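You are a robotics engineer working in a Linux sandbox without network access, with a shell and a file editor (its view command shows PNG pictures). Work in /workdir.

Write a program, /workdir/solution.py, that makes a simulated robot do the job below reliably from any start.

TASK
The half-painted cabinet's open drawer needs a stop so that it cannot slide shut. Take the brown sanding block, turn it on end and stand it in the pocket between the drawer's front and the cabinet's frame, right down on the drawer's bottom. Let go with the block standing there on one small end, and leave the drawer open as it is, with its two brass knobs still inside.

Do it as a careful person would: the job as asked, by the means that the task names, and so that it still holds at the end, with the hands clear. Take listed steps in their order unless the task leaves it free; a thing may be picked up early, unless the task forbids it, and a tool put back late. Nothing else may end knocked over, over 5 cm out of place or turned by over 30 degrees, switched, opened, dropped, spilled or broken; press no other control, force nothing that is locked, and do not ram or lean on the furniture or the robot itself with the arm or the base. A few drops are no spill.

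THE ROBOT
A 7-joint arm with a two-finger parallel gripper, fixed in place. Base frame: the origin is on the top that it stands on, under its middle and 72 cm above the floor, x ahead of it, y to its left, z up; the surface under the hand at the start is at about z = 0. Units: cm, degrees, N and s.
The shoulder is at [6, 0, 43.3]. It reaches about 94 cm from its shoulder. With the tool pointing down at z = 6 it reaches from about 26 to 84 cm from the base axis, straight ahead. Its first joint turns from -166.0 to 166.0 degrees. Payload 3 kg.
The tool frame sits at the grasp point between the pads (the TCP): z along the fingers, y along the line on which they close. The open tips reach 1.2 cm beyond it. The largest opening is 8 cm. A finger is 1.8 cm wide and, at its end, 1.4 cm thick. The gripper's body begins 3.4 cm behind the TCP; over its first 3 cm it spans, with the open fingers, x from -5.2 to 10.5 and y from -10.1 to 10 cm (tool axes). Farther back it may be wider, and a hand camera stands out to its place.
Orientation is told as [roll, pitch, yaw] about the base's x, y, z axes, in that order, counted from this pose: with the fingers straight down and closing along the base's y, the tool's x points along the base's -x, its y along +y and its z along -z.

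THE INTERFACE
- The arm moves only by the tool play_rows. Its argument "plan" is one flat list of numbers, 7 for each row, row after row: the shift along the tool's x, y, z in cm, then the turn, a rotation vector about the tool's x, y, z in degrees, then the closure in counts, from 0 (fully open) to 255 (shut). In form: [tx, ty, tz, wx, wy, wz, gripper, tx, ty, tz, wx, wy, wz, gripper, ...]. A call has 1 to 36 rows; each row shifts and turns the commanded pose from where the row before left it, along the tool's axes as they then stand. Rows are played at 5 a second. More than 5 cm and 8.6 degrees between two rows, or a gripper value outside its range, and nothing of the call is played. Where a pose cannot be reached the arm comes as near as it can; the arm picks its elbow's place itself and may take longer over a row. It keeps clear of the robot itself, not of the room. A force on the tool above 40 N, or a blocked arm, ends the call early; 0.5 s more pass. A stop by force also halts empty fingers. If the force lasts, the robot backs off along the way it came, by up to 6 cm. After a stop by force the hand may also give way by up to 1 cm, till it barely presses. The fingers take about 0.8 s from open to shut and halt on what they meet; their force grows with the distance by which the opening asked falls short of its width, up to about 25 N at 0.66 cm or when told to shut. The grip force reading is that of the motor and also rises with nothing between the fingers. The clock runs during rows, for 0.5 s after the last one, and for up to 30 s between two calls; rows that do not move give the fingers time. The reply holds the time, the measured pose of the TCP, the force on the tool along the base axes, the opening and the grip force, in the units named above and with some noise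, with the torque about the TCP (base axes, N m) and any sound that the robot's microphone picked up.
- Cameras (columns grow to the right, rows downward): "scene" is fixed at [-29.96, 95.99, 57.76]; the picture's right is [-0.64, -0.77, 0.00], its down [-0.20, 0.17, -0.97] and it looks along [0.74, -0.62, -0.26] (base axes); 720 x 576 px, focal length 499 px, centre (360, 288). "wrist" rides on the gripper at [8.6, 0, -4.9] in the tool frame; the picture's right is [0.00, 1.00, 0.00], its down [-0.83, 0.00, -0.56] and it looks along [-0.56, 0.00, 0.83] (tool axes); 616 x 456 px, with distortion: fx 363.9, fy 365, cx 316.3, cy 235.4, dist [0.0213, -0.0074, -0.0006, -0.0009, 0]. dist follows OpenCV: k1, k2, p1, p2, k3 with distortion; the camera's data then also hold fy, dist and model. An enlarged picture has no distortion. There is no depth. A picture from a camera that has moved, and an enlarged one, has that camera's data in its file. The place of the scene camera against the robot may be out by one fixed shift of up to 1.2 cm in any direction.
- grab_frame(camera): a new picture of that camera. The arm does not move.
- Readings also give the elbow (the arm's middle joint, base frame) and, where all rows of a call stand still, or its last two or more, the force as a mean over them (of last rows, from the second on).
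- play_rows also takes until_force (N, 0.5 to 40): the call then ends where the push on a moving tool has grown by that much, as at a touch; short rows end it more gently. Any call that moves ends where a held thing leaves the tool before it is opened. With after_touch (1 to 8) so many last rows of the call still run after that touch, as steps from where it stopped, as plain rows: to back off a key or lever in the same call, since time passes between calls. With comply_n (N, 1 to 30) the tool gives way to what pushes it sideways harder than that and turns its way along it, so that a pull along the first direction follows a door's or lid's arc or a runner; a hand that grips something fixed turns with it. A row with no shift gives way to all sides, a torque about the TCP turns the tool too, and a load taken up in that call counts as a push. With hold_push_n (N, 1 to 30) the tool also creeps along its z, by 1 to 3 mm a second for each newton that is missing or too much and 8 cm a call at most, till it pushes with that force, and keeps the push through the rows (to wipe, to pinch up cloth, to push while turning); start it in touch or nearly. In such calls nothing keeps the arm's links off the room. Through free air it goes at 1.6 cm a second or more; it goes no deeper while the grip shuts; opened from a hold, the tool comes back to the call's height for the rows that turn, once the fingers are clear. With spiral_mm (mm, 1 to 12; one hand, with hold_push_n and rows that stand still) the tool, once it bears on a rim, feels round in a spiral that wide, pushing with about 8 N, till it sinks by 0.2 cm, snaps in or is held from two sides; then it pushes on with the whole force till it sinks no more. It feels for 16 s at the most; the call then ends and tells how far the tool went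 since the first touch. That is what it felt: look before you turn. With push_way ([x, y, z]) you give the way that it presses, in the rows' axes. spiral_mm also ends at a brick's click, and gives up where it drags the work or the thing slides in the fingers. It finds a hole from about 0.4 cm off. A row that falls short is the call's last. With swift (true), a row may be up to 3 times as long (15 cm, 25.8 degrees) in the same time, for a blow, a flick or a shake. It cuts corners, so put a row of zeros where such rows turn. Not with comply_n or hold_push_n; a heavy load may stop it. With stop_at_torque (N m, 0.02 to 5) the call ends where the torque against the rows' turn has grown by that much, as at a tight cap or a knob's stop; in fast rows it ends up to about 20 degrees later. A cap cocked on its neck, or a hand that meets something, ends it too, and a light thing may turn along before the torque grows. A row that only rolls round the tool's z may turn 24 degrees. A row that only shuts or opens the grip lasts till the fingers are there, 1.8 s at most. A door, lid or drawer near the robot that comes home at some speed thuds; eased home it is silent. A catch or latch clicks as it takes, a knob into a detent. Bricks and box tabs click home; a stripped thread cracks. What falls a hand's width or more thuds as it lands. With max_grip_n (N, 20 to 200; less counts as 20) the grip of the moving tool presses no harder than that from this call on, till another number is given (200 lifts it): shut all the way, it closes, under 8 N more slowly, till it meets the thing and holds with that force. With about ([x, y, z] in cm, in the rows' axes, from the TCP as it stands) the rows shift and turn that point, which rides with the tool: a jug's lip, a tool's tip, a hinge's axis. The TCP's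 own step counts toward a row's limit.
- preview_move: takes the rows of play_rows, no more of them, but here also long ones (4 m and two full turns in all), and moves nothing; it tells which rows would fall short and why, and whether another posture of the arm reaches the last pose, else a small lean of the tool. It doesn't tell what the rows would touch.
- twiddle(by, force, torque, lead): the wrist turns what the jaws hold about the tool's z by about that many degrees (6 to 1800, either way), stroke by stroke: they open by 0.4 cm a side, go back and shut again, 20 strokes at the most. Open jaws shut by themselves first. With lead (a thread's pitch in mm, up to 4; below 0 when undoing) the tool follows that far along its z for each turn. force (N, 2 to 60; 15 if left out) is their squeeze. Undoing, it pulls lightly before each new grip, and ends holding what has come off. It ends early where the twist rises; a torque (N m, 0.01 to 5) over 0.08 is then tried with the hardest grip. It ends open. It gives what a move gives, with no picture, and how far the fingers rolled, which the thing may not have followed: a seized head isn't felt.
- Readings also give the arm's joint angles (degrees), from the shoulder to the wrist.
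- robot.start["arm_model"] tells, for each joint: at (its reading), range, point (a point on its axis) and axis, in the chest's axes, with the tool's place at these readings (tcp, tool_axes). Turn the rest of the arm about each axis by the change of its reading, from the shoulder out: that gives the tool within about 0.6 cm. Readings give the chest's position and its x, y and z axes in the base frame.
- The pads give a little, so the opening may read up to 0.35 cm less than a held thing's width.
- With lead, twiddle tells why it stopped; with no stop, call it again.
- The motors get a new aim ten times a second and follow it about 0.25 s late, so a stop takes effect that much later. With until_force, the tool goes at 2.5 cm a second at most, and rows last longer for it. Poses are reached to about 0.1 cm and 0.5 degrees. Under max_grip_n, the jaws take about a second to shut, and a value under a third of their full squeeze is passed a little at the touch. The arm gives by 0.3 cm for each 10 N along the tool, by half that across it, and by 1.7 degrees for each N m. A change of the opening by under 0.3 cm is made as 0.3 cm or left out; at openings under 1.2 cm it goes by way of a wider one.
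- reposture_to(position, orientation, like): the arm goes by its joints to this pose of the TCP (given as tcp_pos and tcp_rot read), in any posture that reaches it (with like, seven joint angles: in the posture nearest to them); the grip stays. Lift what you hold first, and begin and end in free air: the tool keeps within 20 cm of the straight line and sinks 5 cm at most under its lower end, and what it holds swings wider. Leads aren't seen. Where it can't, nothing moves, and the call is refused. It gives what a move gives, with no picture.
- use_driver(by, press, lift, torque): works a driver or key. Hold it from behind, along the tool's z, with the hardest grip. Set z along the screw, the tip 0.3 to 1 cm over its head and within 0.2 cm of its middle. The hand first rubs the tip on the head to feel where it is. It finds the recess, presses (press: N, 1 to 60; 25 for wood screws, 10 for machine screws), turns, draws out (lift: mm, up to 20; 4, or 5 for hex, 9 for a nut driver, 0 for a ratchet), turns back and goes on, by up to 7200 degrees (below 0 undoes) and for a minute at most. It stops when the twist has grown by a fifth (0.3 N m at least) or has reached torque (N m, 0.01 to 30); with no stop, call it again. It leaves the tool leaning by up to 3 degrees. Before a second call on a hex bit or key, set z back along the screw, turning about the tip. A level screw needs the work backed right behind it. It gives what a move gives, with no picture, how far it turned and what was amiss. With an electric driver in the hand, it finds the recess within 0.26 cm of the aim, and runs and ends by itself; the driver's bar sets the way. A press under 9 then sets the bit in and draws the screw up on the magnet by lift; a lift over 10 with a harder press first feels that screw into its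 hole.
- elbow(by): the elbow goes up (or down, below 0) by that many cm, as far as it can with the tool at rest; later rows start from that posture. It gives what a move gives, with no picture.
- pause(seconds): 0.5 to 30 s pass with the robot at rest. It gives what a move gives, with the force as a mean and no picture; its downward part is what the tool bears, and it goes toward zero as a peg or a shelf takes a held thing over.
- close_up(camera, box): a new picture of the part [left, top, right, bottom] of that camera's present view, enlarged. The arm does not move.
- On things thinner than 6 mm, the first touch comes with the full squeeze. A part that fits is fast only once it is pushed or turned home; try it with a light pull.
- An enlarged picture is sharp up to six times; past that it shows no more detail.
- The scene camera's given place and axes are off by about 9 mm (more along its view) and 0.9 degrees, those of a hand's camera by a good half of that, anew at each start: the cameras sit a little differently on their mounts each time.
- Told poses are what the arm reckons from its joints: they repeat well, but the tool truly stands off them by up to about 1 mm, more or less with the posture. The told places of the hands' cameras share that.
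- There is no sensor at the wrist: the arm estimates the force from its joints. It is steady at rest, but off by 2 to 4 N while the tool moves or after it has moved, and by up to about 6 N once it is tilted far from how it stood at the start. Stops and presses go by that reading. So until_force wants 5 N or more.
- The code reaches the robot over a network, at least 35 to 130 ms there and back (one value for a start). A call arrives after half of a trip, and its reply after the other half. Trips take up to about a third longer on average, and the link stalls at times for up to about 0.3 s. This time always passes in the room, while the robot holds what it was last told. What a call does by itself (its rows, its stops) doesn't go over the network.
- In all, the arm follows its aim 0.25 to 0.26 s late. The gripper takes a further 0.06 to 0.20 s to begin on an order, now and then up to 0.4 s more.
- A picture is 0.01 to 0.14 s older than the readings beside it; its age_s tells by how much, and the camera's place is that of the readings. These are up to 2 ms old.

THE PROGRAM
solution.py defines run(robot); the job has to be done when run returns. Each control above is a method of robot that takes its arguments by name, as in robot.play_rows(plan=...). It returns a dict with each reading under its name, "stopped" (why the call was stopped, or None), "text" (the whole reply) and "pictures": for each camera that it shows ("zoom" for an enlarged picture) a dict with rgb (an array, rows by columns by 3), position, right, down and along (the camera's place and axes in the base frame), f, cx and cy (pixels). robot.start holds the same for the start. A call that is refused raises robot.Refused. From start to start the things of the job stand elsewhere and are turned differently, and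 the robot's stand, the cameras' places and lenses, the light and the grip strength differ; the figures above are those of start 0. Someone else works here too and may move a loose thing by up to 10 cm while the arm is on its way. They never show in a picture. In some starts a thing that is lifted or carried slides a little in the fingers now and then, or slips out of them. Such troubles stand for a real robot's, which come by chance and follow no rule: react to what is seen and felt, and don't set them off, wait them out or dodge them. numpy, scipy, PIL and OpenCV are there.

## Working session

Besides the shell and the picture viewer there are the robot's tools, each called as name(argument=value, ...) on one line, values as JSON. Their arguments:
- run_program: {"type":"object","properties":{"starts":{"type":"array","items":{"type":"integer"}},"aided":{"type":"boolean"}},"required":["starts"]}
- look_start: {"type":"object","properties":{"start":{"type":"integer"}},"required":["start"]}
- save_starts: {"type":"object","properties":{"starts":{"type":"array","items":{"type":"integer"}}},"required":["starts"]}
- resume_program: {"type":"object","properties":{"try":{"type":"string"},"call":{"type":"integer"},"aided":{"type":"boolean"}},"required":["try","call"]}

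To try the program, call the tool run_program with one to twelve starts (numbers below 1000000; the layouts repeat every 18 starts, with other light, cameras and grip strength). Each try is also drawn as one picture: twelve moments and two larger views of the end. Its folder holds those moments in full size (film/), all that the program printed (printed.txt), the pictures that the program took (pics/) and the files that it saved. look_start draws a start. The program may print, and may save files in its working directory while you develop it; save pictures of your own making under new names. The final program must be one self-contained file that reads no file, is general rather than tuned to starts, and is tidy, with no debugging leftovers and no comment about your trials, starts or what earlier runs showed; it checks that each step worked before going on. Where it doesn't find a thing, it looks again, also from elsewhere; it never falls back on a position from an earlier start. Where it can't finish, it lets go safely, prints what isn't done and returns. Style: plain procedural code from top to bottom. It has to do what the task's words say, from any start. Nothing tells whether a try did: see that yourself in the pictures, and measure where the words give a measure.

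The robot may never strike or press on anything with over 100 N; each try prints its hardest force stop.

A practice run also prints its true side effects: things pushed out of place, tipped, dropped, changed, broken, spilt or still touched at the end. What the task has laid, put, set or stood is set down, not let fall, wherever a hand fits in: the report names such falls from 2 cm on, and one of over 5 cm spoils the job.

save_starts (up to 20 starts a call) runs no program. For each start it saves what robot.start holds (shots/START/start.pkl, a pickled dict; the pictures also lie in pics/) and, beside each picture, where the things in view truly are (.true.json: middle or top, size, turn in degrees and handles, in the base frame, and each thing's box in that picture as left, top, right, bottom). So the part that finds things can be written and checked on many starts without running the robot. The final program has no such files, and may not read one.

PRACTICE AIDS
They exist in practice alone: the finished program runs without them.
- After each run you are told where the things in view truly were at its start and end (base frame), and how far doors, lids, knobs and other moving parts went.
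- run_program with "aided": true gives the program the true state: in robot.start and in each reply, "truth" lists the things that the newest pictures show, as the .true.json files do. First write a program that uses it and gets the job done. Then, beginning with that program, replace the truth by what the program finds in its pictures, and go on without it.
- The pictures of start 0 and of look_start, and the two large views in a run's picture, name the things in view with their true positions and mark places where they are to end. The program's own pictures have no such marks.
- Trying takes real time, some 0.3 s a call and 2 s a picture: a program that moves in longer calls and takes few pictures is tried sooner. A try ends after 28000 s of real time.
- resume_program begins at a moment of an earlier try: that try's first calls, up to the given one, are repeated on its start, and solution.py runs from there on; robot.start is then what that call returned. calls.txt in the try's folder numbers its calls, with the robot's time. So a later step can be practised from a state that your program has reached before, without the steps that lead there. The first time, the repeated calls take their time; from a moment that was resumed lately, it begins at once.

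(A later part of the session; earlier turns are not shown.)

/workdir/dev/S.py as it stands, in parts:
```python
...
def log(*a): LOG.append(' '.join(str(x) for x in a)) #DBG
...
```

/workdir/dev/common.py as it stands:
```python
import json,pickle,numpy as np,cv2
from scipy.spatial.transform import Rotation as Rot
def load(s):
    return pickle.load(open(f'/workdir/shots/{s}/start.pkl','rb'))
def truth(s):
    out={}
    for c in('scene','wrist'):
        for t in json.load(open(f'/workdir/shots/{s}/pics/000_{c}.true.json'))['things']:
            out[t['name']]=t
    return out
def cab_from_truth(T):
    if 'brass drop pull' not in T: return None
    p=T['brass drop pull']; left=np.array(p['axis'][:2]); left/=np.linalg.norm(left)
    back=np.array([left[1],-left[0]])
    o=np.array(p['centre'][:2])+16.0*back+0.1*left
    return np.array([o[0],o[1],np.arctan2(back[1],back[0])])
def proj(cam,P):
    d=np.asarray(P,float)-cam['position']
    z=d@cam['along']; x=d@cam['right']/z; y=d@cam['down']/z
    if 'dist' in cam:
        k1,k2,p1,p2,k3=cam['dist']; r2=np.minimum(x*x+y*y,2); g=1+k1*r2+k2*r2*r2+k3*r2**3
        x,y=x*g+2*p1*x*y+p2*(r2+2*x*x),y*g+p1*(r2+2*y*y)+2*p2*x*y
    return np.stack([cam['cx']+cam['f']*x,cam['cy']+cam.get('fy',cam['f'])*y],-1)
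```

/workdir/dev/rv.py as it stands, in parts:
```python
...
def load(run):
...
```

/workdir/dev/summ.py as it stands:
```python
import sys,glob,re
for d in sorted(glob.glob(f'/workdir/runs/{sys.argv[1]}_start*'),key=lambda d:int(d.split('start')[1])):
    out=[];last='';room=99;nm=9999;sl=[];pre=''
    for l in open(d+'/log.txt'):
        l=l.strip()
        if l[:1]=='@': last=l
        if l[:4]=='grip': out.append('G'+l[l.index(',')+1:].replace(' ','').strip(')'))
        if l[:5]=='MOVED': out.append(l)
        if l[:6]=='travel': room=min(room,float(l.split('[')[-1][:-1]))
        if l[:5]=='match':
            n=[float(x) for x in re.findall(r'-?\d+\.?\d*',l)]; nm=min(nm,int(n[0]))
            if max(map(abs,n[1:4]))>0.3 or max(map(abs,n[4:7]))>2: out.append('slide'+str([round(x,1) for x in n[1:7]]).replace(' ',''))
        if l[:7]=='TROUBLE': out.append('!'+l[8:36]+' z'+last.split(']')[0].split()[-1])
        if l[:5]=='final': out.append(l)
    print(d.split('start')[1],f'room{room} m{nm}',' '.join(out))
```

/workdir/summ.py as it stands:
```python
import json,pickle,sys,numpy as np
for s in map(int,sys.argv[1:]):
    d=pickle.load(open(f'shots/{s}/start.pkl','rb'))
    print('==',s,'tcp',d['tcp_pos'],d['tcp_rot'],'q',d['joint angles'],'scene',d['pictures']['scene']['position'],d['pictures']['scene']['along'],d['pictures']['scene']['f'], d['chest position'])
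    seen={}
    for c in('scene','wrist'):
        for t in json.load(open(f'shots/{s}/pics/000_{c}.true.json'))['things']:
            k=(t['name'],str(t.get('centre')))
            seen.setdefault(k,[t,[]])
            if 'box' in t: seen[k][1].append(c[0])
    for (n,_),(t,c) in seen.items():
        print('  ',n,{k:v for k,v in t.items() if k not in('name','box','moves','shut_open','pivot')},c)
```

```bash
cd /workdir/dev; python summ.py 042; grep -v "^   @\|^refine\|^match\|^glide\|^travel" ../runs/042_start388904/log.txt | cut -c1-200; cat syn.py
```

```text
388904 room2.7 m113 G0,180,5.0 slide[-0.0,0.0,0.5,0.2,0.4,-0.0] G40,180,2.7 G12,0,2.7 final [-5.45  0.08 48.09] 0.2
go a view of the drawer 655 39 [6.  5.9] 2
cabinet [52.01 30.25 -0.07 12.68] 0.93
knobs [[-7.2, -10.5], [-7.2, 10.7]]
patch 0.93 [ 2.  42.1 59.4 45. ] 0.06
go a view of the bench 369 40 [6. 7.] 3
adjust 1 [ 2.   42.5  59.68 44.39] [ 0.   -0.09  0.49  0.01  0.01  0.  ] 0.04
go a view of the block 179 70 [6.  5.4] 4
adjust 1 [ 2.   42.37 59.6  44.46] [ 0.1  -0.04  0.49 -0.02  0.05  0.01] 0.03
adjust 1 [ 2.   42.38 59.6  44.4 ] [ 0.09 -0.05  0.5  -0.02  0.06  0.1 ] 0.03
adjust 1 [ 2.   42.38 59.59 44.54] [ 0.06  0.01  0.55  0.06  0.11 -0.01] 0.04
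cabinet [52.16 30.31  0.   12.8 ] 0.93
knobs [[-7.2, -10.3], [-7.3, 10.7]]
onward {(0, 180, 5.0): 35.3, (0, 180, 2.0): 36.4, (20, 180, 2.0): 35.9, (0, 0, 2.0): 36.1, (-18, 0, 2.0): 35.5, (18, 0, 2.4): 36.4}
go the block 27 7 [2. 7.] 2
grip (0, 0, 180, 5.0)
adjust 1 [ 2.   42.39 59.63 44.51] [-0.39  0.08  0.61  0.16  0.6   0.1 ] 0.01
adjust 1 [ 2.   42.39 59.63 44.49] [-0.41  0.09  0.63  0.17  0.62  0.13] 0.02
marks {(0, 1): 226, (2, 1): 375}
hold [ 0.52 -0.02  0.45] block [42.37 59.56  8.95] tilt 0.3
go a free spot of the bench 139 0 [4. 7.] 2
hold [ 0.51 -0.01  0.43] block [42.43 59.61  8.98] tilt 0.0
hold [ 0.49 -0.01  0.42] block [42.4  59.59  3.06] tilt 0.0
hold [ 0.49 -0.    0.45] block [42.42 59.61  1.5 ] tilt 0.1
onward {(0, 180, 5.0): 34.1, (40, 180, 2.7): 22.8, (0, 180, 2.0): 35.5, (0, 0, 2.0): 35.0, (20, 180, 2.0): 35.6, (45, 180, 2.7): 22.5, (35, 180, 2.7): 25.9, (18, 0, 2.4): 35.7, (-18, 0, 2.0): 34.6}
go the block 40 1 [2.3 7. ] 3
grip (0, 40, 180, 2.7)
adjust 1 [  2.    42.63  59.62 179.46] [-0.41  0.09  0.63  0.17  0.62  0.13] 0.03
adjust 1 [  2.    42.64  59.63 179.46] [-0.41  0.09  0.63  0.17  0.62  0.13] 0.02
marks {(2, 1): 880}
hold [ 1.88 -0.01  2.16] block [42.58 59.64  8.98] tilt 0.0
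go a free spot of the bench 26 0 [3.3 7. ] 3
hold [ 1.79 -0.03  2.09] block [42.42 59.58 13.1 ] tilt 0.1
hold [ 1.79 -0.07  2.12] block [42.42 59.63  7.11] tilt 0.1
hold [ 1.79 -0.04  2.13] block [42.43 59.68  5.54] tilt 0.1
onward {(12, 0, 2.7): 1.8, (20, 0, 2.6): 3.7, (0, 0, 2.8): 7.2, (30, 0, 2.5): 10.3, (12, 90, 2.4): 1.8}
go the block 21 0 [2.5 7. ] 3
grip (0, 12, 0, 2.7)
adjust 1 [  0.    42.43  59.47 -89.88] [-0.41  0.09  0.63  0.17  0.62  0.13] 0.03
adjust 1 [  0.    42.42  59.47 -89.88] [-0.41  0.09  0.63  0.17  0.62  0.13] 0.02
marks {(2, -1): 968}
hold [ 0.54 -0.    2.74] block [42.44 59.5  12.92] tilt 0.0
go the pocket 96 10 [2.5 7. ] 6
hold [0.56 0.01 2.77] block [46.7  30.35 59.38] tilt 0.3
knobs [[-7.1, -10.5], [-7.1, 10.3]]
hold [0.54 0.04 2.76] block [46.71 30.22 53.3 ] tilt 0.2
hold [0.53 0.02 2.76] block [46.71 30.37 49.13] tilt 0.2
hold [0.55 0.01 2.77] block [46.72 30.37 47.92] tilt 0.2
final [-5.45  0.08 48.09] 0.2
go a view of the drawer 672 39 [6.  6.3] 2
cabinet [52.11 30.2  -0.2  12.76] 0.93
knobs [[-7.1, -10.3], [-7.2, 10.5]]
import pickle, numpy as np
import S
from common import load
np.set_printoptions(suppress=True,linewidth=200,precision=2)
CAB=pickle.load(open('cab.pkl','rb'))
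BLK={0:(37.3,63.5,-136),1:(52.8,-40.7,150),2:(74.6,14.6,110),3:(39.4,59.7,-48),4:(36,49.1,-156),5:(53.7,4.7,121),6:(66.6,9.8,-175),7:(74.7,14.2,9),8:(68.8,7.6,10),9:(40.8,-34.5,-39),10:(35.7,55.2,-156),11:(36.4,62.3,-94),12:(73.5,15,-103),13:(42.5,-9.4,64),14:(42.4,59.8,44),15:(39,61.3,-89),16:(56.2,-43.2,-122),17:(37,57.1,-152)}
def world(s,doubt=2):
    start=load(s)
    arm = {name: np.array(values, float) for name, values in start["arm_model"].items()}
    w = {"arm": {**arm, "chest": np.array(start["chest position"], float)}, "grip": 0,
             "mount": np.zeros(6), "spots": [], "block": None, "held": None, "surveyed": False, "in_drawer": False,
             "cabinet": None, "drawer_view": None, "drawer_out": 13,'knobs':[(-7,-10.2),(-7,10.8)]}
    S.note(w,start)
    w["camera"] = np.linalg.inv(w["tool"]) @ S.make_view(start["pictures"]["wrist"])["pose"]
    S.set_heights(w, np.full(S.cell_places().shape[:2], S.UNSEEN_HEIGHT))
    S.place_cabinet(w,CAB[s%18],doubt)
    w['block']=S.resting(2,*BLK[s%18])
    return w
```

```bash
cd /workdir/dev; python - <<'E'
import pickle
st=pickle.load(open('/workdir/shots/0/start.pkl','rb'))
open('hook_resume.py','w').write('''
_run2=run
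def run(robot):
    robot.start.update(robot.pause(seconds=0.5))
    robot.start.setdefault("arm_model",%r)
    robot.start["pictures"]={c:robot.grab_frame(camera=c)["pictures"][c] for c in ("scene","wrist")}
    _run2(robot)
''' % st['arm_model'])
E
cat S.py hook_resume.py > ../solution.py
```

```text
(no output)
```

resume_program(try="030_start388904", call=69)

```text
start 388904: the program ran to its end; ended at 290 s after 110 calls; force stops 0; side effects: none; picture: runs/043_start388904/film.png
truly, at the start (base frame, cm): sanding block middle [42.4, 59.8, 1.5], turned 44.0 degrees; drawer top [46.5, 30.2, 42.4], turned -90.0 degrees; wet paint brush middle [54.6, 17.7, 53.7], turned 91.0 degrees; spare brass knob middle [45.0, 20.0, 43.7], turned -90.0 degrees; cabinet drawer middle [45.7, 30.2, 45.1], slid to 13.0 (shut 0.0, open 13.0); brass drop pull middle [36.0, 30.1, 44.4], turned to 0.0 degrees (shut 0.0, open 150.0); spare brass knob middle [45.0, 41.0, 43.7], turned -90.0 degrees; mirrored cabinet middle [61.5, 30.2, 34.1], turned -90.0 degrees
truly, at the end (base frame, cm): sanding block middle [46.9, 30.2, 47.9], turned 0.0 degrees; drawer top [46.5, 30.2, 42.4], turned -90.0 degrees; wet paint brush middle [54.6, 17.7, 53.7], turned 91.0 degrees; cabinet drawer middle [45.7, 30.2, 45.1], slid to 13.0 (shut 0.0, open 13.0); brass drop pull middle [36.0, 30.1, 44.4], turned to 0.0 degrees (shut 0.0, open 150.0); spare brass knob middle [45.0, 20.0, 43.7], turned -90.0 degrees; spare brass knob middle [45.0, 41.0, 43.7], turned -90.0 degrees
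truly, parts that move: cabinet drawer slides from 0 (shut) to 130 (open) mm: 130 at the start, 130 to 130 on the way, 130 at the end; brass drop pull turns from 0 (shut) to 150 (open) degrees: 0 at the start, 0 to 0 on the way, 0 at the end; mirror door turns from 0 (shut) to 120 (open) degrees: 0 at the start, 0 to 0 on the way, 0 at the end; desk fan vanes turns from 0 (shut) to 180 (open) degrees: 0 at the start, 0 to 0 on the way, 0 at the end; desk fan speed dial turns from 0 (shut) to 120 (open) degrees: 0 at the start, 0 to 0 on the way, 0 at the end; water mister trigger turns from 0 (shut) to 20 (open) degrees: -0 at the start, -0 to -0 on the way, -0 at the end
Done: the block stands in the pocket, and the drawer is open with both knobs in it.
```

```bash
cd /workdir/dev; python summ.py 043; grep -v "^   @\|^refine\|^match\|^glide\|^travel\|^adjust" ../runs/043_start388904/log.txt | cut -c1-200
```

```text
388904 room1.5 m48 G[-7.0.0.] G35,180,2.7 G12,0,2.7 final [-5.35 -0.03 48.22] 0.2
go a view of the drawer 653 39 [6.  6.1] 3
cabinet [52.16 30.14  0.38 12.73] 0.93
knobs [[-7.2, 10.9], [-7.4, -10.3]]
patch 0.88 [  2.   43.5  50.9 155. ] 0.065
go a view of the bench 309 26 [6. 7.] 3
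go a view of the block 133 31 [6. 7.] 2
cabinet [52.04 30.3  -0.01 12.77] 0.93
knobs [[-7.2, 10.6], [-7.2, -10.2]]
onward {}
onward {}
go the block 301 388 [1.8 7. ] 2
grip drag, [-7.  0.  0.]
go a view of the block 200 31 [6. 7.] 2
cabinet [52.1  30.19 -0.03 12.59] 0.93
knobs [[-7.2, 10.7], [-7.2, -10.2]]
onward {}
onward {(35, 180, 2.7): 25.0, (40, 180, 2.7): 24.8, (20, 180, 2.0): 36.2}
go the block 15 4 [-0.2  7. ] 2
grip (1.5, 35, 180, 2.7)
marks {(2, 1): 828}
hold [ 2.09 -0.01  2.  ] block [36.56 51.26  8.96] tilt 0.1
go a free spot of the bench 18 60 [3.6 7. ] 3
hold [ 1.96 -0.02  1.96] block [30.44 66.24 13.1 ] tilt 0.2
hold [1.95 0.04 1.94] block [30.43 66.3   7.08] tilt 0.3
hold [ 1.99 -0.02  1.97] block [30.42 66.36  5.43] tilt 0.2
onward {(12, 0, 2.7): 1.7, (20, 0, 2.6): 3.7, (0, 0, 2.8): 7.4, (30, 0, 2.5): 10.4, (12, 90, 2.4): 1.7}
go the block 24 0 [2.5 7. ] 3
grip (0, 12, 0, 2.7)
marks {(2, -1): 952}
hold [ 0.49 -0.02  2.76] block [30.41 66.16 12.96] tilt 0.0
go the pocket 96 10 [2.5 7. ] 4
hold [ 0.51 -0.06  2.75] block [46.69 30.27 59.44] tilt 0.1
knobs [[-7.1, -10.2], [-7.1, 10.5]]
hold [ 0.53 -0.04  2.73] block [46.77 30.16 53.46] tilt 0.1
hold [ 0.52 -0.03  2.76] block [46.76 30.11 49.12] tilt 0.1
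hold [ 0.51 -0.02  2.77] block [46.75 30.16 47.94] tilt 0.1
final [-5.35 -0.03 48.22] 0.2
go a view of the drawer 672 39 [6.  6.3] 2
cabinet [52.19 30.12  0.2  12.88] 0.92
knobs [[-7.3, -10.1], [-7.2, 10.8]]
```

```bash
cd /workdir/dev; python mk.py ../solution.py; cp ../solution.py release2.py; diff release1.py release2.py
```

```text
unused globals ['run']
1490 lines
37c37
<                (1, 0, 0, 2.0), (1, 20, 180, 2.0), (2, 18, 0, 2.4), (3, -18, 180, 2.0), (3, -18, 0, 2.0)]
---
>                (1, 0, 0, 2.0), (1, 20, 180, 2.0), (2, 18, 0, 2.4), (3, -18, 0, 2.0)]
712a713
> WRIST_RADIUS = 5.5  # of one more sphere, midway between the last of the links and the last of the hand
805,806c806,808
<     centres = np.concatenate([links, spheres[:, :3] @ tools[:, :3, :3].transpose(0, 2, 1) + tools[:, None, :3, 3]], 1)
<     radii = np.r_[[link[-1] for link in LINKS], spheres[:, 3]]
---
>     hand = spheres[:, :3] @ tools[:, :3, :3].transpose(0, 2, 1) + tools[:, None, :3, 3]
>     centres = np.concatenate([links, hand, (links[:, [-1]] + hand[:, [len(HAND) - 1]]) / 2], 1)
>     radii = np.r_[[link[-1] for link in LINKS], spheres[:, 3], WRIST_RADIUS]
1418c1420,1421
<         if room > 2.5 or room_along(world, [raised(world["tool"], 3)]) < min(room, 0.3):
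---
>         needed = min(room, 0.3) if world["tool"][2, 3] < OVER_BENCH else min(room + 0.5, 2)
>         if room > 2.5 or room_along(world, [raised(world["tool"], 3)]) < needed:
```

run_program(starts=[3001,3002,3003,3004,3005,3006,3007,3008,3009,3010,3011,3012])

```text
start 3001: the program ran to its end; ended at 187 s after 117 calls; force stops 0; side effects: none; picture: runs/044_start3001/film.png
truly, at the start (base frame, cm): sanding block middle [42.5, -9.4, 1.5], turned 64.0 degrees; cabinet drawer middle [45.7, -39.8, 45.1], slid to 13.0 (shut 0.0, open 13.0); brass drop pull middle [36.0, -39.9, 44.4], turned to 0.0 degrees (shut 0.0, open 150.0)
truly, at the end (base frame, cm): sanding block middle [46.5, -39.8, 47.9], turned -180.0 degrees; spare brass knob middle [45.0, -29.0, 43.7], turned -90.0 degrees; cabinet drawer middle [45.7, -39.8, 45.1], slid to 13.0 (shut 0.0, open 13.0); wet paint brush middle [54.6, -52.3, 53.7], turned 91.0 degrees; brass drop pull middle [36.0, -39.9, 44.4], turned to 0.0 degrees (shut 0.0, open 150.0); spare brass knob middle [45.0, -50.0, 43.7], turned -90.0 degrees
truly, parts that move: cabinet drawer slides from 0 (shut) to 130 (open) mm: 130 at the start, 130 to 130 on the way, 130 at the end; brass drop pull turns from 0 (shut) to 150 (open) degrees: 0 at the start, 0 to 0 on the way, 0 at the end; mirror door turns from 0 (shut) to 120 (open) degrees: 0 at the start, 0 to 0 on the way, 0 at the end; desk fan vanes turns from 0 (shut) to 180 (open) degrees: 0 at the start, 0 to 0 on the way, 0 at the end; desk fan speed dial turns from 0 (shut) to 120 (open) degrees: 0 at the start, 0 to 0 on the way, 0 at the end; water mister trigger turns from 0 (shut) to 20 (open) degrees: -0 at the start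, -0 to -0 on the way, -0 at the end
Done: the block stands in the pocket, and the drawer is open with both knobs in it.

start 3002: the program ran to its end; ended at 363 s after 204 calls; force stops 0; side effects: none; picture: runs/044_start3002/film.png
truly, at the start (base frame, cm): sanding block middle [42.4, 59.8, 1.5], turned 44.0 degrees; brass drop pull middle [36.0, 30.1, 44.4], turned to 0.0 degrees (shut 0.0, open 150.0); cabinet drawer middle [45.7, 30.2, 45.1], slid to 13.0 (shut 0.0, open 13.0)
truly, at the end (base frame, cm): sanding block middle [60.4, 73.9, 1.5], turned 137.0 degrees; brass drop pull middle [36.0, 30.1, 44.4], turned to 0.0 degrees (shut 0.0, open 150.0); cabinet drawer middle [45.7, 30.2, 45.1], slid to 13.0 (shut 0.0, open 13.0); mirror door middle [52.9, 30.2, 25.1], turned to 0.0 degrees (shut 0.0, open 120.0); brush water tub middle [25.0, 80.0, 5.0], turned -90.0 degrees; teal paint jar middle [34.0, 42.0, 4.4], turned -110.0 degrees; wide paint brush middle [46.1, 83.2, 0.8], turned -82.0 degrees; narrow paint brush middle [39.2, 83.2, 0.5], turned -94.0 degrees; teal paint jar lid middle [22.5, 52.5, 0.7], turned -90.0 degrees; mirrored cabinet middle [61.5, 30.2, 34.1], turned -90.0 degrees
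truly, parts that move: brass drop pull turns from 0 (shut) to 150 (open) degrees: 0 at the start, 0 to 0 on the way, 0 at the end; cabinet drawer slides from 0 (shut) to 130 (open) mm: 130 at the start, 130 to 130 on the way, 130 at the end; mirror door turns from 0 (shut) to 120 (open) degrees: 0 at the start, 0 to 0 on the way, 0 at the end; desk fan speed dial turns from 0 (shut) to 120 (open) degrees: 0 at the start, 0 to 0 on the way, 0 at the end; desk fan vanes turns from 0 (shut) to 180 (open) degrees: 0 at the start, 0 to 0 on the way, 0 at the end; water mister trigger turns from 0 (shut) to 20 (open) degrees: -0 at the start, -0 to -0 on the way, -0 at the end
Setback: the block has slipped out of the fingers.
Setback: there is no clear way to the block.
Setback: there is no clear way to the block.
Setback: there is no clear way to the block.
Setback: there is no clear way to the block.
Setback: there is no clear way to the block.
Setback: there is no clear way to the block.
Setback: there is no clear way to the block.
Setback: there is no clear way to the block.
Setback: there is no clear way to the block.
Setback: there is no clear way to the block.
Setback: there is no clear way to the block.
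Not done: the block has not been stood in the drawer's pocket; there is no clear way to the block.

start 3003: the program ran to its end; ended at 184 s after 118 calls; force stops 0; side effects: none; picture: runs/044_start3003/film.png
truly, at the start (base frame, cm): sanding block middle [39.0, 61.3, 1.5], turned -89.0 degrees; drawer top [46.5, 30.2, 42.4], turned -90.0 degrees; wet paint brush middle [54.6, 17.7, 53.7], turned 91.0 degrees; spare brass knob middle [45.0, 20.0, 43.7], turned -90.0 degrees; cabinet drawer middle [45.7, 30.2, 45.1], slid to 13.0 (shut 0.0, open 13.0); brass drop pull middle [36.0, 30.1, 44.4], turned to 0.0 degrees (shut 0.0, open 150.0)
truly, at the end (base frame, cm): sanding block middle [47.1, 30.4, 47.9], turned -180.0 degrees; drawer top [46.5, 30.2, 42.4], turned -90.0 degrees; wet paint brush middle [54.6, 17.7, 53.7], turned 91.0 degrees; cabinet drawer middle [45.7, 30.2, 45.1], slid to 13.0 (shut 0.0, open 13.0); brass drop pull middle [36.0, 30.1, 44.4], turned to 0.0 degrees (shut 0.0, open 150.0); spare brass knob middle [45.0, 20.0, 43.7], turned -90.0 degrees; spare brass knob middle [45.0, 41.0, 43.7], turned -90.0 degrees
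truly, parts that move: cabinet drawer slides from 0 (shut) to 130 (open) mm: 130 at the start, 130 to 130 on the way, 130 at the end; brass drop pull turns from 0 (shut) to 150 (open) degrees: 0 at the start, 0 to 0 on the way, 0 at the end; mirror door turns from 0 (shut) to 120 (open) degrees: 0 at the start, 0 to 0 on the way, 0 at the end; desk fan speed dial turns from 0 (shut) to 120 (open) degrees: 0 at the start, 0 to 0 on the way, 0 at the end
Done: the block stands in the pocket, and the drawer is open with both knobs in it.

start 3004: the program ran to its end; ended at 131 s after 87 calls; force stops 0; side effects: none; picture: runs/044_start3004/film.png
truly, at the start (base frame, cm): sanding block middle [56.2, -43.2, 1.5], turned -122.0 degrees; drawer top [30.2, -46.5, 42.4], turned 180.0 degrees; brass drop pull middle [30.1, -36.0, 44.4], turned to 0.0 degrees (shut 0.0, open 150.0); cabinet drawer middle [30.2, -45.7, 45.1], slid to 13.0 (shut 0.0, open 13.0); spare brass knob middle [41.0, -45.0, 43.7], turned 180.0 degrees; wet paint brush middle [17.7, -54.6, 53.7], turned 1.0 degrees; spare brass knob middle [20.0, -45.0, 43.7], turned 180.0 degrees
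truly, at the end (base frame, cm): sanding block middle [30.2, -46.6, 47.9], turned -90.0 degrees; drawer top [30.2, -46.5, 42.4], turned 180.0 degrees; wet paint brush middle [17.7, -54.6, 53.7], turned 1.0 degrees; cabinet drawer middle [30.2, -45.7, 45.1], slid to 13.0 (shut 0.0, open 13.0); brass drop pull middle [30.1, -36.0, 44.4], turned to 0.0 degrees (shut 0.0, open 150.0); spare brass knob middle [20.0, -45.0, 43.7], turned 180.0 degrees; spare brass knob middle [41.0, -45.0, 43.7], turned 180.0 degrees
truly, parts that move: brass drop pull turns from 0 (shut) to 150 (open) degrees: 0 at the start, 0 to 0 on the way, 0 at the end; cabinet drawer slides from 0 (shut) to 130 (open) mm: 130 at the start, 130 to 130 on the way, 130 at the end; mirror door turns from 0 (shut) to 120 (open) degrees: 0 at the start, 0 to 0 on the way, 0 at the end; desk fan vanes turns from 0 (shut) to 180 (open) degrees: 0 at the start, 0 to 0 on the way, 0 at the end
Done: the block stands in the pocket, and the drawer is open with both knobs in it.

start 3005: the program ran to its end; ended at 285 s after 182 calls; force stops 0; side effects: none; picture: runs/044_start3005/film.png
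truly, at the start (base frame, cm): sanding block middle [37.0, 57.1, 1.5], turned -152.0 degrees; drawer top [46.5, 25.2, 42.4], turned -90.0 degrees; wet paint brush middle [54.6, 12.7, 53.7], turned 91.0 degrees; cabinet drawer middle [45.7, 25.2, 45.1], slid to 13.0 (shut 0.0, open 13.0); spare brass knob middle [45.0, 15.0, 43.7], turned -90.0 degrees; brass drop pull middle [36.0, 25.1, 44.4], turned to 0.0 degrees (shut 0.0, open 150.0); spare brass knob middle [45.0, 36.0, 43.7], turned -90.0 degrees; mirrored cabinet middle [61.5, 25.2, 34.1], turned -90.0 degrees; mirror door middle [52.9, 25.2, 25.1], turned to 0.0 degrees (shut 0.0, open 120.0)
truly, at the end (base frame, cm): sanding block middle [46.7, 25.3, 47.9], turned 0.0 degrees; drawer top [46.5, 25.2, 42.4], turned -90.0 degrees; wet paint brush middle [54.6, 12.7, 53.7], turned 91.0 degrees; cabinet drawer middle [45.7, 25.2, 45.1], slid to 13.0 (shut 0.0, open 13.0); brass drop pull middle [36.0, 25.1, 44.4], turned to 0.0 degrees (shut 0.0, open 150.0); spare brass knob middle [45.0, 15.0, 43.7], turned -90.0 degrees; spare brass knob middle [45.0, 36.0, 43.7], turned -90.0 degrees
truly, parts that move: cabinet drawer slides from 0 (shut) to 130 (open) mm: 130 at the start, 130 to 130 on the way, 130 at the end; brass drop pull turns from 0 (shut) to 150 (open) degrees: 0 at the start, 0 to 0 on the way, 0 at the end; mirror door turns from 0 (shut) to 120 (open) degrees: 0 at the start, 0 to 0 on the way, 0 at the end
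Setback: the block is not where it was.
Setback: the block has slipped out of the fingers.
Setback: the block has slipped out of the fingers.
Setback: the block has slipped out of the fingers.
Done: the block stands in the pocket, and the drawer is open with both knobs in it.

start 3006: the program ran to its end; ended at 413 s after 258 calls; force stops 0; side effects: none; picture: runs/044_start3006/film.png
truly, at the start (base frame, cm): sanding block middle [37.3, 63.5, 1.5], turned -136.0 degrees; brass drop pull middle [36.0, 35.1, 44.4], turned to 0.0 degrees (shut 0.0, open 150.0); cabinet drawer middle [45.7, 35.2, 45.1], slid to 13.0 (shut 0.0, open 13.0); spare brass knob middle [45.0, 25.0, 43.7], turned -90.0 degrees; spare brass knob middle [45.0, 46.0, 43.7], turned -90.0 degrees; wet paint brush middle [54.6, 22.7, 53.7], turned 91.0 degrees
truly, at the end (base frame, cm): sanding block middle [46.5, 35.4, 47.9], turned -180.0 degrees; wet paint brush middle [54.6, 22.7, 53.7], turned 91.0 degrees; spare brass knob middle [45.0, 25.0, 43.7], turned -90.0 degrees; cabinet drawer middle [45.7, 35.2, 45.1], slid to 13.0 (shut 0.0, open 13.0); brass drop pull middle [36.0, 35.1, 44.4], turned to -0.0 degrees (shut 0.0, open 150.0); spare brass knob middle [45.0, 46.0, 43.7], turned -90.0 degrees; mirrored cabinet middle [61.5, 35.2, 34.1], turned -90.0 degrees
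truly, parts that move: brass drop pull turns from 0 (shut) to 150 (open) degrees: 0 at the start, 0 to 0 on the way, -0 at the end; cabinet drawer slides from 0 (shut) to 130 (open) mm: 130 at the start, 130 to 130 on the way, 130 at the end; mirror door turns from 0 (shut) to 120 (open) degrees: 0 at the start, 0 to 0 on the way, 0 at the end; desk fan speed dial turns from 0 (shut) to 120 (open) degrees: 0 at the start, 0 to 0 on the way, 0 at the end; desk fan vanes turns from 0 (shut) to 180 (open) degrees: 0 at the start, 0 to 0 on the way, 0 at the end; water mister trigger turns from 0 (shut) to 20 (open) degrees: -0 at the start, -0 to -0 on the way, -0 at the end
Setback: the block is not where it was.
Setback: the block has slipped out of the fingers.
Setback: the block has slipped out of the fingers.
Setback: the block has slipped out of the fingers.
Done: the block stands in the pocket, and the drawer is open with both knobs in it.

start 3007: the program ran to its end; ended at 177 s after 116 calls; force stops 0; side effects: none; picture: runs/044_start3007/film.png
truly, at the start (base frame, cm): sanding block middle [52.8, -40.7, 1.5], turned 150.0 degrees; brass drop pull middle [25.1, -36.0, 44.4], turned to 0.0 degrees (shut 0.0, open 150.0); cabinet drawer middle [25.2, -45.7, 45.1], slid to 13.0 (shut 0.0, open 13.0)
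truly, at the end (base frame, cm): sanding block middle [25.2, -46.9, 47.9], turned 90.0 degrees; drawer top [25.2, -46.5, 42.4], turned 180.0 degrees; wet paint brush middle [12.7, -54.6, 53.7], turned 1.0 degrees; cabinet drawer middle [25.2, -45.7, 45.1], slid to 13.0 (shut 0.0, open 13.0); brass drop pull middle [25.1, -36.0, 44.4], turned to 0.0 degrees (shut 0.0, open 150.0); spare brass knob middle [15.0, -45.0, 43.7], turned 180.0 degrees; spare brass knob middle [36.0, -45.0, 43.7], turned 180.0 degrees
truly, parts that move: brass drop pull turns from 0 (shut) to 150 (open) degrees: 0 at the start, 0 to 0 on the way, 0 at the end; cabinet drawer slides from 0 (shut) to 130 (open) mm: 130 at the start, 130 to 130 on the way, 130 at the end; mirror door turns from 0 (shut) to 120 (open) degrees: 0 at the start, 0 to 0 on the way, 0 at the end; desk fan speed dial turns from 0 (shut) to 120 (open) degrees: 0 at the start, 0 to 0 on the way, 0 at the end; desk fan vanes turns from 0 (shut) to 180 (open) degrees: 0 at the start, 0 to 0 on the way, 0 at the end
Done: the block stands in the pocket, and the drawer is open with both knobs in it.

start 3008: the program ran to its end; ended at 134 s after 90 calls; force stops 0; side effects: none; picture: runs/044_start3008/film.png
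truly, at the start (base frame, cm): sanding block middle [74.6, 14.7, 1.5], turned 110.0 degrees; drawer top [54.3, -11.5, 42.4], turned -135.0 degrees; wet paint brush middle [51.1, -26.1, 53.7], turned 46.0 degrees; spare brass knob middle [46.0, -17.7, 43.7], turned -135.0 degrees; cabinet drawer middle [53.7, -10.9, 45.1], slid to 13.0 (shut 0.0, open 13.0); brass drop pull middle [46.7, -4.1, 44.4], turned to 0.0 degrees (shut 0.0, open 150.0); spare brass knob middle [60.8, -2.8, 43.7], turned -135.0 degrees; mirrored cabinet middle [64.9, -22.1, 34.1], turned -135.0 degrees
truly, at the end (base frame, cm): sanding block middle [54.5, -11.8, 47.9], turned -45.0 degrees; drawer top [54.3, -11.5, 42.4], turned -135.0 degrees; wet paint brush middle [51.1, -26.1, 53.7], turned 46.0 degrees; cabinet drawer middle [53.7, -10.9, 45.1], slid to 13.0 (shut 0.0, open 13.0); brass drop pull middle [46.7, -4.1, 44.4], turned to 0.0 degrees (shut 0.0, open 150.0); spare brass knob middle [46.0, -17.7, 43.7], turned -135.0 degrees; spare brass knob middle [60.8, -2.8, 43.7], turned -135.0 degrees
truly, parts that move: cabinet drawer slides from 0 (shut) to 130 (open) mm: 130 at the start, 130 to 130 on the way, 130 at the end; brass drop pull turns from 0 (shut) to 150 (open) degrees: 0 at the start, 0 to 0 on the way, 0 at the end; mirror door turns from 0 (shut) to 120 (open) degrees: 0 at the start, 0 to 0 on the way, 0 at the end; desk fan vanes turns from 0 (shut) to 180 (open) degrees: 0 at the start, 0 to 0 on the way, 0 at the end; desk fan speed dial turns from 0 (shut) to 120 (open) degrees: 0 at the start, 0 to 0 on the way, 0 at the end
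Done: the block stands in the pocket, and the drawer is open with both knobs in it.

start 3009: the program ran to its end; ended at 134 s after 88 calls; force stops 0; side effects: none; picture: runs/044_start3009/film.png
truly, at the start (base frame, cm): sanding block middle [39.4, 59.7, 1.5], turned -48.0 degrees; brass drop pull middle [36.0, 30.1, 44.4], turned to 0.0 degrees (shut 0.0, open 150.0); cabinet drawer middle [45.7, 30.2, 45.1], slid to 13.0 (shut 0.0, open 13.0); wet paint brush middle [54.6, 17.7, 53.7], turned 91.0 degrees
truly, at the end (base frame, cm): sanding block middle [46.7, 30.2, 47.9], turned 0.0 degrees; drawer top [46.5, 30.2, 42.4], turned -90.0 degrees; wet paint brush middle [54.6, 17.7, 53.7], turned 91.0 degrees; cabinet drawer middle [45.7, 30.2, 45.1], slid to 13.0 (shut 0.0, open 13.0); brass drop pull middle [36.0, 30.1, 44.4], turned to -0.0 degrees (shut 0.0, open 150.0); spare brass knob middle [45.0, 20.0, 43.7], turned -90.0 degrees; spare brass knob middle [45.0, 41.0, 43.7], turned -90.0 degrees
truly, parts that move: brass drop pull turns from 0 (shut) to 150 (open) degrees: 0 at the start, 0 to 0 on the way, -0 at the end; cabinet drawer slides from 0 (shut) to 130 (open) mm: 130 at the start, 130 to 130 on the way, 130 at the end; mirror door turns from 0 (shut) to 120 (open) degrees: 0 at the start, 0 to 0 on the way, 0 at the end
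Done: the block stands in the pocket, and the drawer is open with both knobs in it.

start 3010: the program ran to its end; ended at 143 s after 90 calls; force stops 0; side effects: none; picture: runs/044_start3010/film.png
truly, at the start (base frame, cm): sanding block middle [36.0, 49.1, 1.5], turned -156.0 degrees
truly, at the end (base frame, cm): sanding block middle [46.9, 25.3, 47.9], turned 0.0 degrees; drawer top [46.5, 25.2, 42.4], turned -90.0 degrees; wet paint brush middle [54.6, 12.7, 53.7], turned 91.0 degrees; cabinet drawer middle [45.7, 25.2, 45.1], slid to 13.0 (shut 0.0, open 13.0); brass drop pull middle [36.0, 25.1, 44.4], turned to -0.0 degrees (shut 0.0, open 150.0); spare brass knob middle [45.0, 15.0, 43.7], turned -90.0 degrees; spare brass knob middle [45.0, 36.0, 43.7], turned -90.0 degrees
truly, parts that move: cabinet drawer slides from 0 (shut) to 130 (open) mm: 130 at the start, 130 to 130 on the way, 130 at the end; brass drop pull turns from 0 (shut) to 150 (open) degrees: 0 at the start, 0 to 0 on the way, -0 at the end; mirror door turns from 0 (shut) to 120 (open) degrees: 0 at the start, 0 to 0 on the way, 0 at the end; desk fan speed dial turns from 0 (shut) to 120 (open) degrees: 0 at the start, 0 to 0 on the way, 0 at the end
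Done: the block stands in the pocket, and the drawer is open with both knobs in it.

start 3011: the program ran to its end; ended at 370 s after 221 calls; force stops 0; side effects: none; picture: runs/044_start3011/film.png
truly, at the start (base frame, cm): sanding block middle [53.7, 4.7, 1.5], turned 121.0 degrees; brass drop pull middle [67.8, -16.9, 44.4], turned to 0.0 degrees (shut 0.0, open 150.0); cabinet drawer middle [74.5, -9.9, 45.1], slid to 13.0 (shut 0.0, open 13.0)
truly, at the end (base frame, cm): sanding block middle [75.3, -9.3, 47.9], turned 45.0 degrees; spare brass knob middle [66.5, -2.8, 43.7], turned -45.0 degrees; wet paint brush middle [89.7, -12.5, 53.7], turned 136.0 degrees; cabinet drawer middle [74.5, -9.9, 45.1], slid to 13.0 (shut 0.0, open 13.0); brass drop pull middle [67.8, -16.9, 44.4], turned to -0.0 degrees (shut 0.0, open 150.0); spare brass knob middle [81.3, -17.6, 43.7], turned -45.0 degrees
truly, parts that move: brass drop pull turns from 0 (shut) to 150 (open) degrees: 0 at the start, 0 to 0 on the way, -0 at the end; cabinet drawer slides from 0 (shut) to 130 (open) mm: 130 at the start, 130 to 130 on the way, 130 at the end; desk fan vanes turns from 0 (shut) to 180 (open) degrees: 0 at the start, 0 to 0 on the way, 0 at the end; mirror door turns from 0 (shut) to 120 (open) degrees: 0 at the start, 0 to 0 on the way, 0 at the end; water mister trigger turns from 0 (shut) to 20 (open) degrees: -0 at the start, -0 to -0 on the way, -0 at the end; desk fan speed dial turns from 0 (shut) to 120 (open) degrees: 0 at the start, 0 to 0 on the way, 0 at the end
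Setback: the block has slipped out of the fingers.
Setback: the block has slipped out of the fingers.
Setback: the block has slipped out of the fingers.
Setback: the block has slipped out of the fingers.
Done: the block stands in the pocket, and the drawer is open with both knobs in it.

start 3012: the program ran to its end; ended at 170 s after 113 calls; force stops 0; side effects: none; picture: runs/044_start3012/film.png
truly, at the start (base frame, cm): sanding block middle [66.6, 9.8, 1.5], turned -175.0 degrees; brass drop pull middle [43.2, -7.7, 44.4], turned to 0.0 degrees (shut 0.0, open 150.0); spare brass knob middle [42.4, -21.2, 43.7], turned -135.0 degrees; cabinet drawer middle [50.1, -14.4, 45.1], slid to 13.0 (shut 0.0, open 13.0); wet paint brush middle [47.6, -29.6, 53.7], turned 46.0 degrees
truly, at the end (base frame, cm): sanding block middle [50.9, -15.1, 47.9], turned 135.0 degrees; drawer top [50.7, -15.0, 42.4], turned -135.0 degrees; wet paint brush middle [47.6, -29.6, 53.7], turned 46.0 degrees; cabinet drawer middle [50.1, -14.4, 45.1], slid to 13.0 (shut 0.0, open 13.0); brass drop pull middle [43.2, -7.7, 44.4], turned to -0.0 degrees (shut 0.0, open 150.0); spare brass knob middle [42.4, -21.2, 43.7], turned -135.0 degrees; spare brass knob middle [57.3, -6.4, 43.7], turned -135.0 degrees
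truly, parts that move: brass drop pull turns from 0 (shut) to 150 (open) degrees: 0 at the start, 0 to 0 on the way, -0 at the end; cabinet drawer slides from 0 (shut) to 130 (open) mm: 130 at the start, 130 to 130 on the way, 130 at the end; mirror door turns from 0 (shut) to 120 (open) degrees: 0 at the start, 0 to 0 on the way, 0 at the end; desk fan speed dial turns from 0 (shut) to 120 (open) degrees: 0 at the start, 0 to 0 on the way, 0 at the end; water mister trigger turns from 0 (shut) to 20 (open) degrees: -0 at the start, -0 to -0 on the way, -0 at the end
Setback: the block is not where it was.
Done: the block stands in the pocket, and the drawer is open with both knobs in it.
```

View /workdir/runs/044_start3002/film.png

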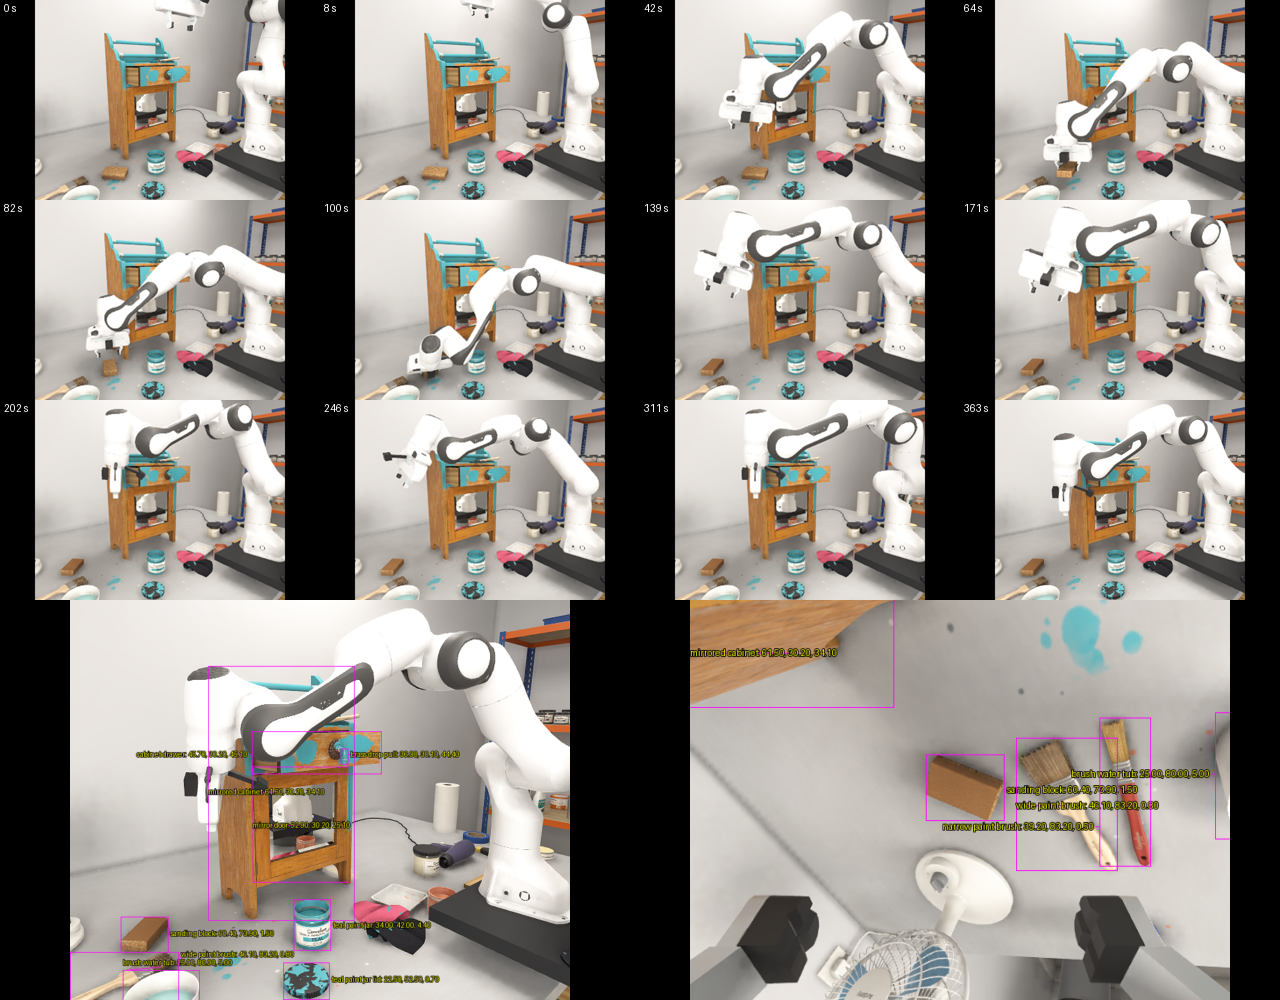

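```bash
cd /workdir/runs/044_start3002; awk 'NR>20 && NR<75{printf "%s:%s:%s ", $1,$2,substr($4,1,4)}' calls.txt; echo; for f in $(ls pics/*_wrist.json | sed -n 7,20p); do python -c "
import json,sys
j=json.load(open('$f')); print('$f'[5:8],j['position'],j['along'])"; done
```

```text
21:41.8:repo 22:44.6:repo 23:45.6:paus 24:45.7:grab 25:48.2:play 26:49.3:paus 27:49.4:grab 28:53.2:play 29:55.5:play 30:56.7:paus 31:56.8:grab 32:58.9:play 33:60.0:paus 34:60.0:grab 35:64.2:repo 36:65.7:repo 37:66.8:paus 38:66.9:grab 39:70.2:play 40:71.2:paus 41:71.3:grab 42:76.1:play 43:77.2:paus 44:77.2:grab 45:78.9:play 46:80.6:play 47:81.7:paus 48:81.8:grab 49:89.2:repo 50:91.2:repo 51:92.3:paus 52:92.4:grab 53:94.8:play 54:95.8:paus 55:95.9:grab 56:98.8:play 57:100.4:play 58:101.6:paus 59:101.7:grab 60:103.7:play 61:104.8:paus 62:104.9:grab 63:107.5:repo 64:109.1:paus 65:110.9:play 66:111.9:paus 67:112.0:grab 68:114.6:repo 69:115.7:paus 70:115.8:grab 71:116.8:repo 72:117.9:paus 73:118.0:grab 74:119.5:repo 
029 [36.69, 54.07, 14.38] [0.397, 0.395, -0.8284]
033 [36.66, 54.05, 11.39] [0.3971, 0.3947, -0.8286]
038 [36.65, 54.04, 6.83] [0.404, 0.3939, -0.8256]
041 [36.58, 54.06, 14.31] [0.4036, 0.3942, -0.8256]
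046 [56.02, 56.9, 14.39] [-0.5262, 0.1984, -0.8269]
050 [56.03, 56.99, 8.37] [-0.5301, 0.1925, -0.8257]
054 [56.02, 57.0, 6.83] [-0.5296, 0.1958, -0.8253]
059 [56.02, 56.95, 14.29] [-0.5297, 0.1958, -0.8253]
064 [48.97, 59.61, 18.78] [0.091, -0.0375, -0.9952]
068 [48.96, 59.64, 15.76] [0.096, -0.0311, -0.9949]
073 [48.96, 59.56, 11.18] [0.0969, -0.0317, -0.9947]
076 [48.97, 59.58, 18.69] [0.0962, -0.0311, -0.9949]
082 [45.98, 58.53, 24.12] [0.4326, 0.3421, -0.8342]
086 [35.83, 56.96, 46.58] [0.5413, 0.3973, -0.7411]
```

```bash
cd /workdir/dev; cat dur.py | head -30; cat > slips.py <<'E'
import glob,re,numpy as np,sys
def nums(s): return [float(x) for x in re.findall(r'-?\d+\.?\d*',s)]
for f in sorted(glob.glob('../runs/*/log.txt')):
    if len(sys.argv)>1 and f.split('/')[2][:3]<sys.argv[1]: continue
    L=open(f).read().split('\n')
    for i,l in enumerate(L):
        if l.startswith('TROUBLE') and 'slipped' in l:
            g=max(j for j in range(i) if L[j].startswith('grip'))
            at=[j for j in range(g,i) if L[j].startswith('   @')]
            st=[j for j in at if 'None' not in L[j]]
            j=st[-1] if st else at[-1]
            kind='glide' if L[j-1].startswith('glide') else 'joint' if st else 'rest'
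            p=nums(L[j]); q=nums(L[at[at.index(j)-1]])
            lift=[k for k in range(g,i) if L[k].startswith('marks')]
            t0=nums(L[max(k for k in at if k<lift[-1])])[0] if lift else np.nan
            nx=[k for k in range(i,len(L)) if L[k].startswith('adjust')]
            if not nx: continue
            b=nums(L[nx[0]])[1:]
            print(f.split('/')[2][:16].ljust(15),kind,L[g][5:].replace(' ','').ljust(18),'z',round(p[3]),'moved',round(np.linalg.norm(np.subtract(p[1:4],q[1:4]))),'land',round(np.hypot(b[1]-p[1],b[2]-p[2])),round(np.hypot(b[1]-q[1],b[2]-q[2])),'r',round(np.hypot(b[1],b[2])),'face',int(b[0]))
E
python slips.py | sort -k2,2 -k3,3 | cut -c1-90
```

```text
import glob,re,numpy as np
from scipy.spatial.transform import Rotation as Ro
num=lambda l:[float(x) for x in re.findall(r'-?\d+\.?\d*',l)]
R=[]
for f in glob.glob('../runs/02[1247]_*/log.txt'):
    L=open(f).read().split('\n')
    for i in range(3,len(L)):
        if L[i][:6]=='travel' and L[i-2][:6]=='travel':
            a,b=num(L[i-3]),num(L[i-1]); dq=np.abs(np.subtract(num(L[i])[:7],num(L[i-2])[:7]))
            R.append((dq.max(),b[0]-a[0],np.linalg.norm(np.subtract(b[1:4],a[1:4])),np.degrees((Ro.from_euler('xyz',a[4:7],degrees=True).inv()*Ro.from_euler('xyz',b[4:7],degrees=True)).magnitude())))
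R=np.array(R)
for lo,hi in zip((0,8,14,20,26,32,40,50,60,80),(8,14,20,26,32,40,50,60,80,130)):
    k=R[(R[:,0]>=lo)&(R[:,0]<hi)]
    if len(k): print(lo,hi,len(k),np.percentile(k[:,1],[10,50,90]).round(1),np.median(k[:,2:],0).round(0))
020_start8      glide (0,12,0,2.7)       z 16 moved 7 land 7 8 r 73 face 2
013_start4      glide (0,40,180,2.7)     z 7 moved 5 land 3 3 r 61 face 2
020_start4      glide (0,40,180,2.7)     z 9 moved 7 land 1 1 r 68 face 2
027_start1      glide (0,40,180,2.7)     z 7 moved 5 land 3 3 r 64 face 2
020_start8      glide (0.5,45,180,2.7)   z 8 moved 6 land 3 3 r 73 face 2
020_start8      glide (2,18,0,2.4)       z 7 moved 5 land 3 3 r 69 face 2
013_start4      joint (0,12,0,2.4)       z 31 moved 17 land 16 21 r 82 face 2
013_start5      joint (0,12,0,2.4)       z 32 moved 22 land 9 18 r 53 face 2
027_start9      joint (0,12,0,2.7)       z 45 moved 15 land 12 17 r 82 face 2
027_start9      joint (0,12,0,2.7)       z 59 moved 21 land 15 21 r 67 face 2
023_start7      joint (0,40,180,2.7)     z 15 moved 9 land 15 23 r 66 face 2
017_start0      joint (0.5,45,180,2.7)   z 16 moved 8 land 13 16 r 91 face 2
020_start4      joint (1,0,180,2.0)      z 10 moved 12 land 3 10 r 68 face 2
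013_start5      joint (1,20,180,2.0)     z 9 moved 15 land 2 17 r 58 face 2
012_start7      rest (0,12,0,2.4)       z 16 moved 0 land 11 11 r 88 face 2
014_start12     glide (0,0,180,5.0)      z 8 moved 6 land 0 0 r 75 face 2
027_start36     glide (0,0,180,5.0)      z 9 moved 7 land 0 0 r 74 face 2
016_start11     glide (0,12,0,2.4)       z 15 moved 6 land 0 0 r 78 face 0
016_start11     glide (0,12,0,2.4)       z 16 moved 7 land 9 9 r 86 face 1
021_start25     glide (0,12,0,2.7)       z 13 moved 3 land 0 0 r 76 face 0
024_start46     glide (0,12,0,2.7)       z 13 moved 3 land 3 3 r 74 face 0
015_start11     glide (0,40,180,2.7)     z 11 moved 6 land 4 4 r 83 face 2
016_start11     glide (0,40,180,2.7)     z 7 moved 5 land 3 3 r 71 face 2
023_start22     glide (0,40,180,2.7)     z 9 moved 7 land 3 3 r 67 face 2
024_start49     glide (0,40,180,2.7)     z 9 moved 7 land 2 2 r 44 face 2
016_start11     glide (1.5,35,180,2.7)   z 11 moved 6 land 4 4 r 83 face 2
021_start24     glide (1.5,35,180,2.7)   z 9 moved 8 land 2 2 r 68 face 2
015_start11     glide (2,18,0,2.4)       z 8 moved 6 land 4 4 r 84 face 2
016_start11     glide (2,18,0,2.4)       z 10 moved 5 land 3 3 r 87 face 1
021_start22     glide (2,18,0,2.4)       z 13 moved 3 land 2 2 r 73 face 0
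024_start37     glide (2,18,0,2.4)       z 8 moved 6 land 3 3 r 67 face 2
024_start39     glide (2,18,0,2.4)       z 9 moved 7 land 4 4 r 73 face 2
014_start12     joint (0,0,180,5.0)      z 9 moved 0 land 0 0 r 75 face 2
014_start11     joint (0,12,0,2.4)       z 23 moved 8 land 10 12 r 85 face 1
024_start39     joint (0,40,180,2.7)     z 18 moved 11 land 7 13 r 77 face 2
023_start25     joint (1,0,0,2.8)        z 45 moved 26 land 41 45 r 105 face 2
024_start40     joint (2,18,0,2.4)       z 14 moved 7 land 1 5 r 68 face 0
027_start16     joint (2,18,0,2.4)       z 15 moved 1 land 19 20 r 83 face 2
024_start39     rest (0,12,0,2.7)       z 16 moved 0 land 11 11 r 65 face 2
028_start1001   glide (0,0,180,5.0)      z 9 moved 7 land 1 1 r 73 face 2
028_start1010   glide (2,18,0,2.4)       z 7 moved 5 land 3 3 r 76 face 2
```

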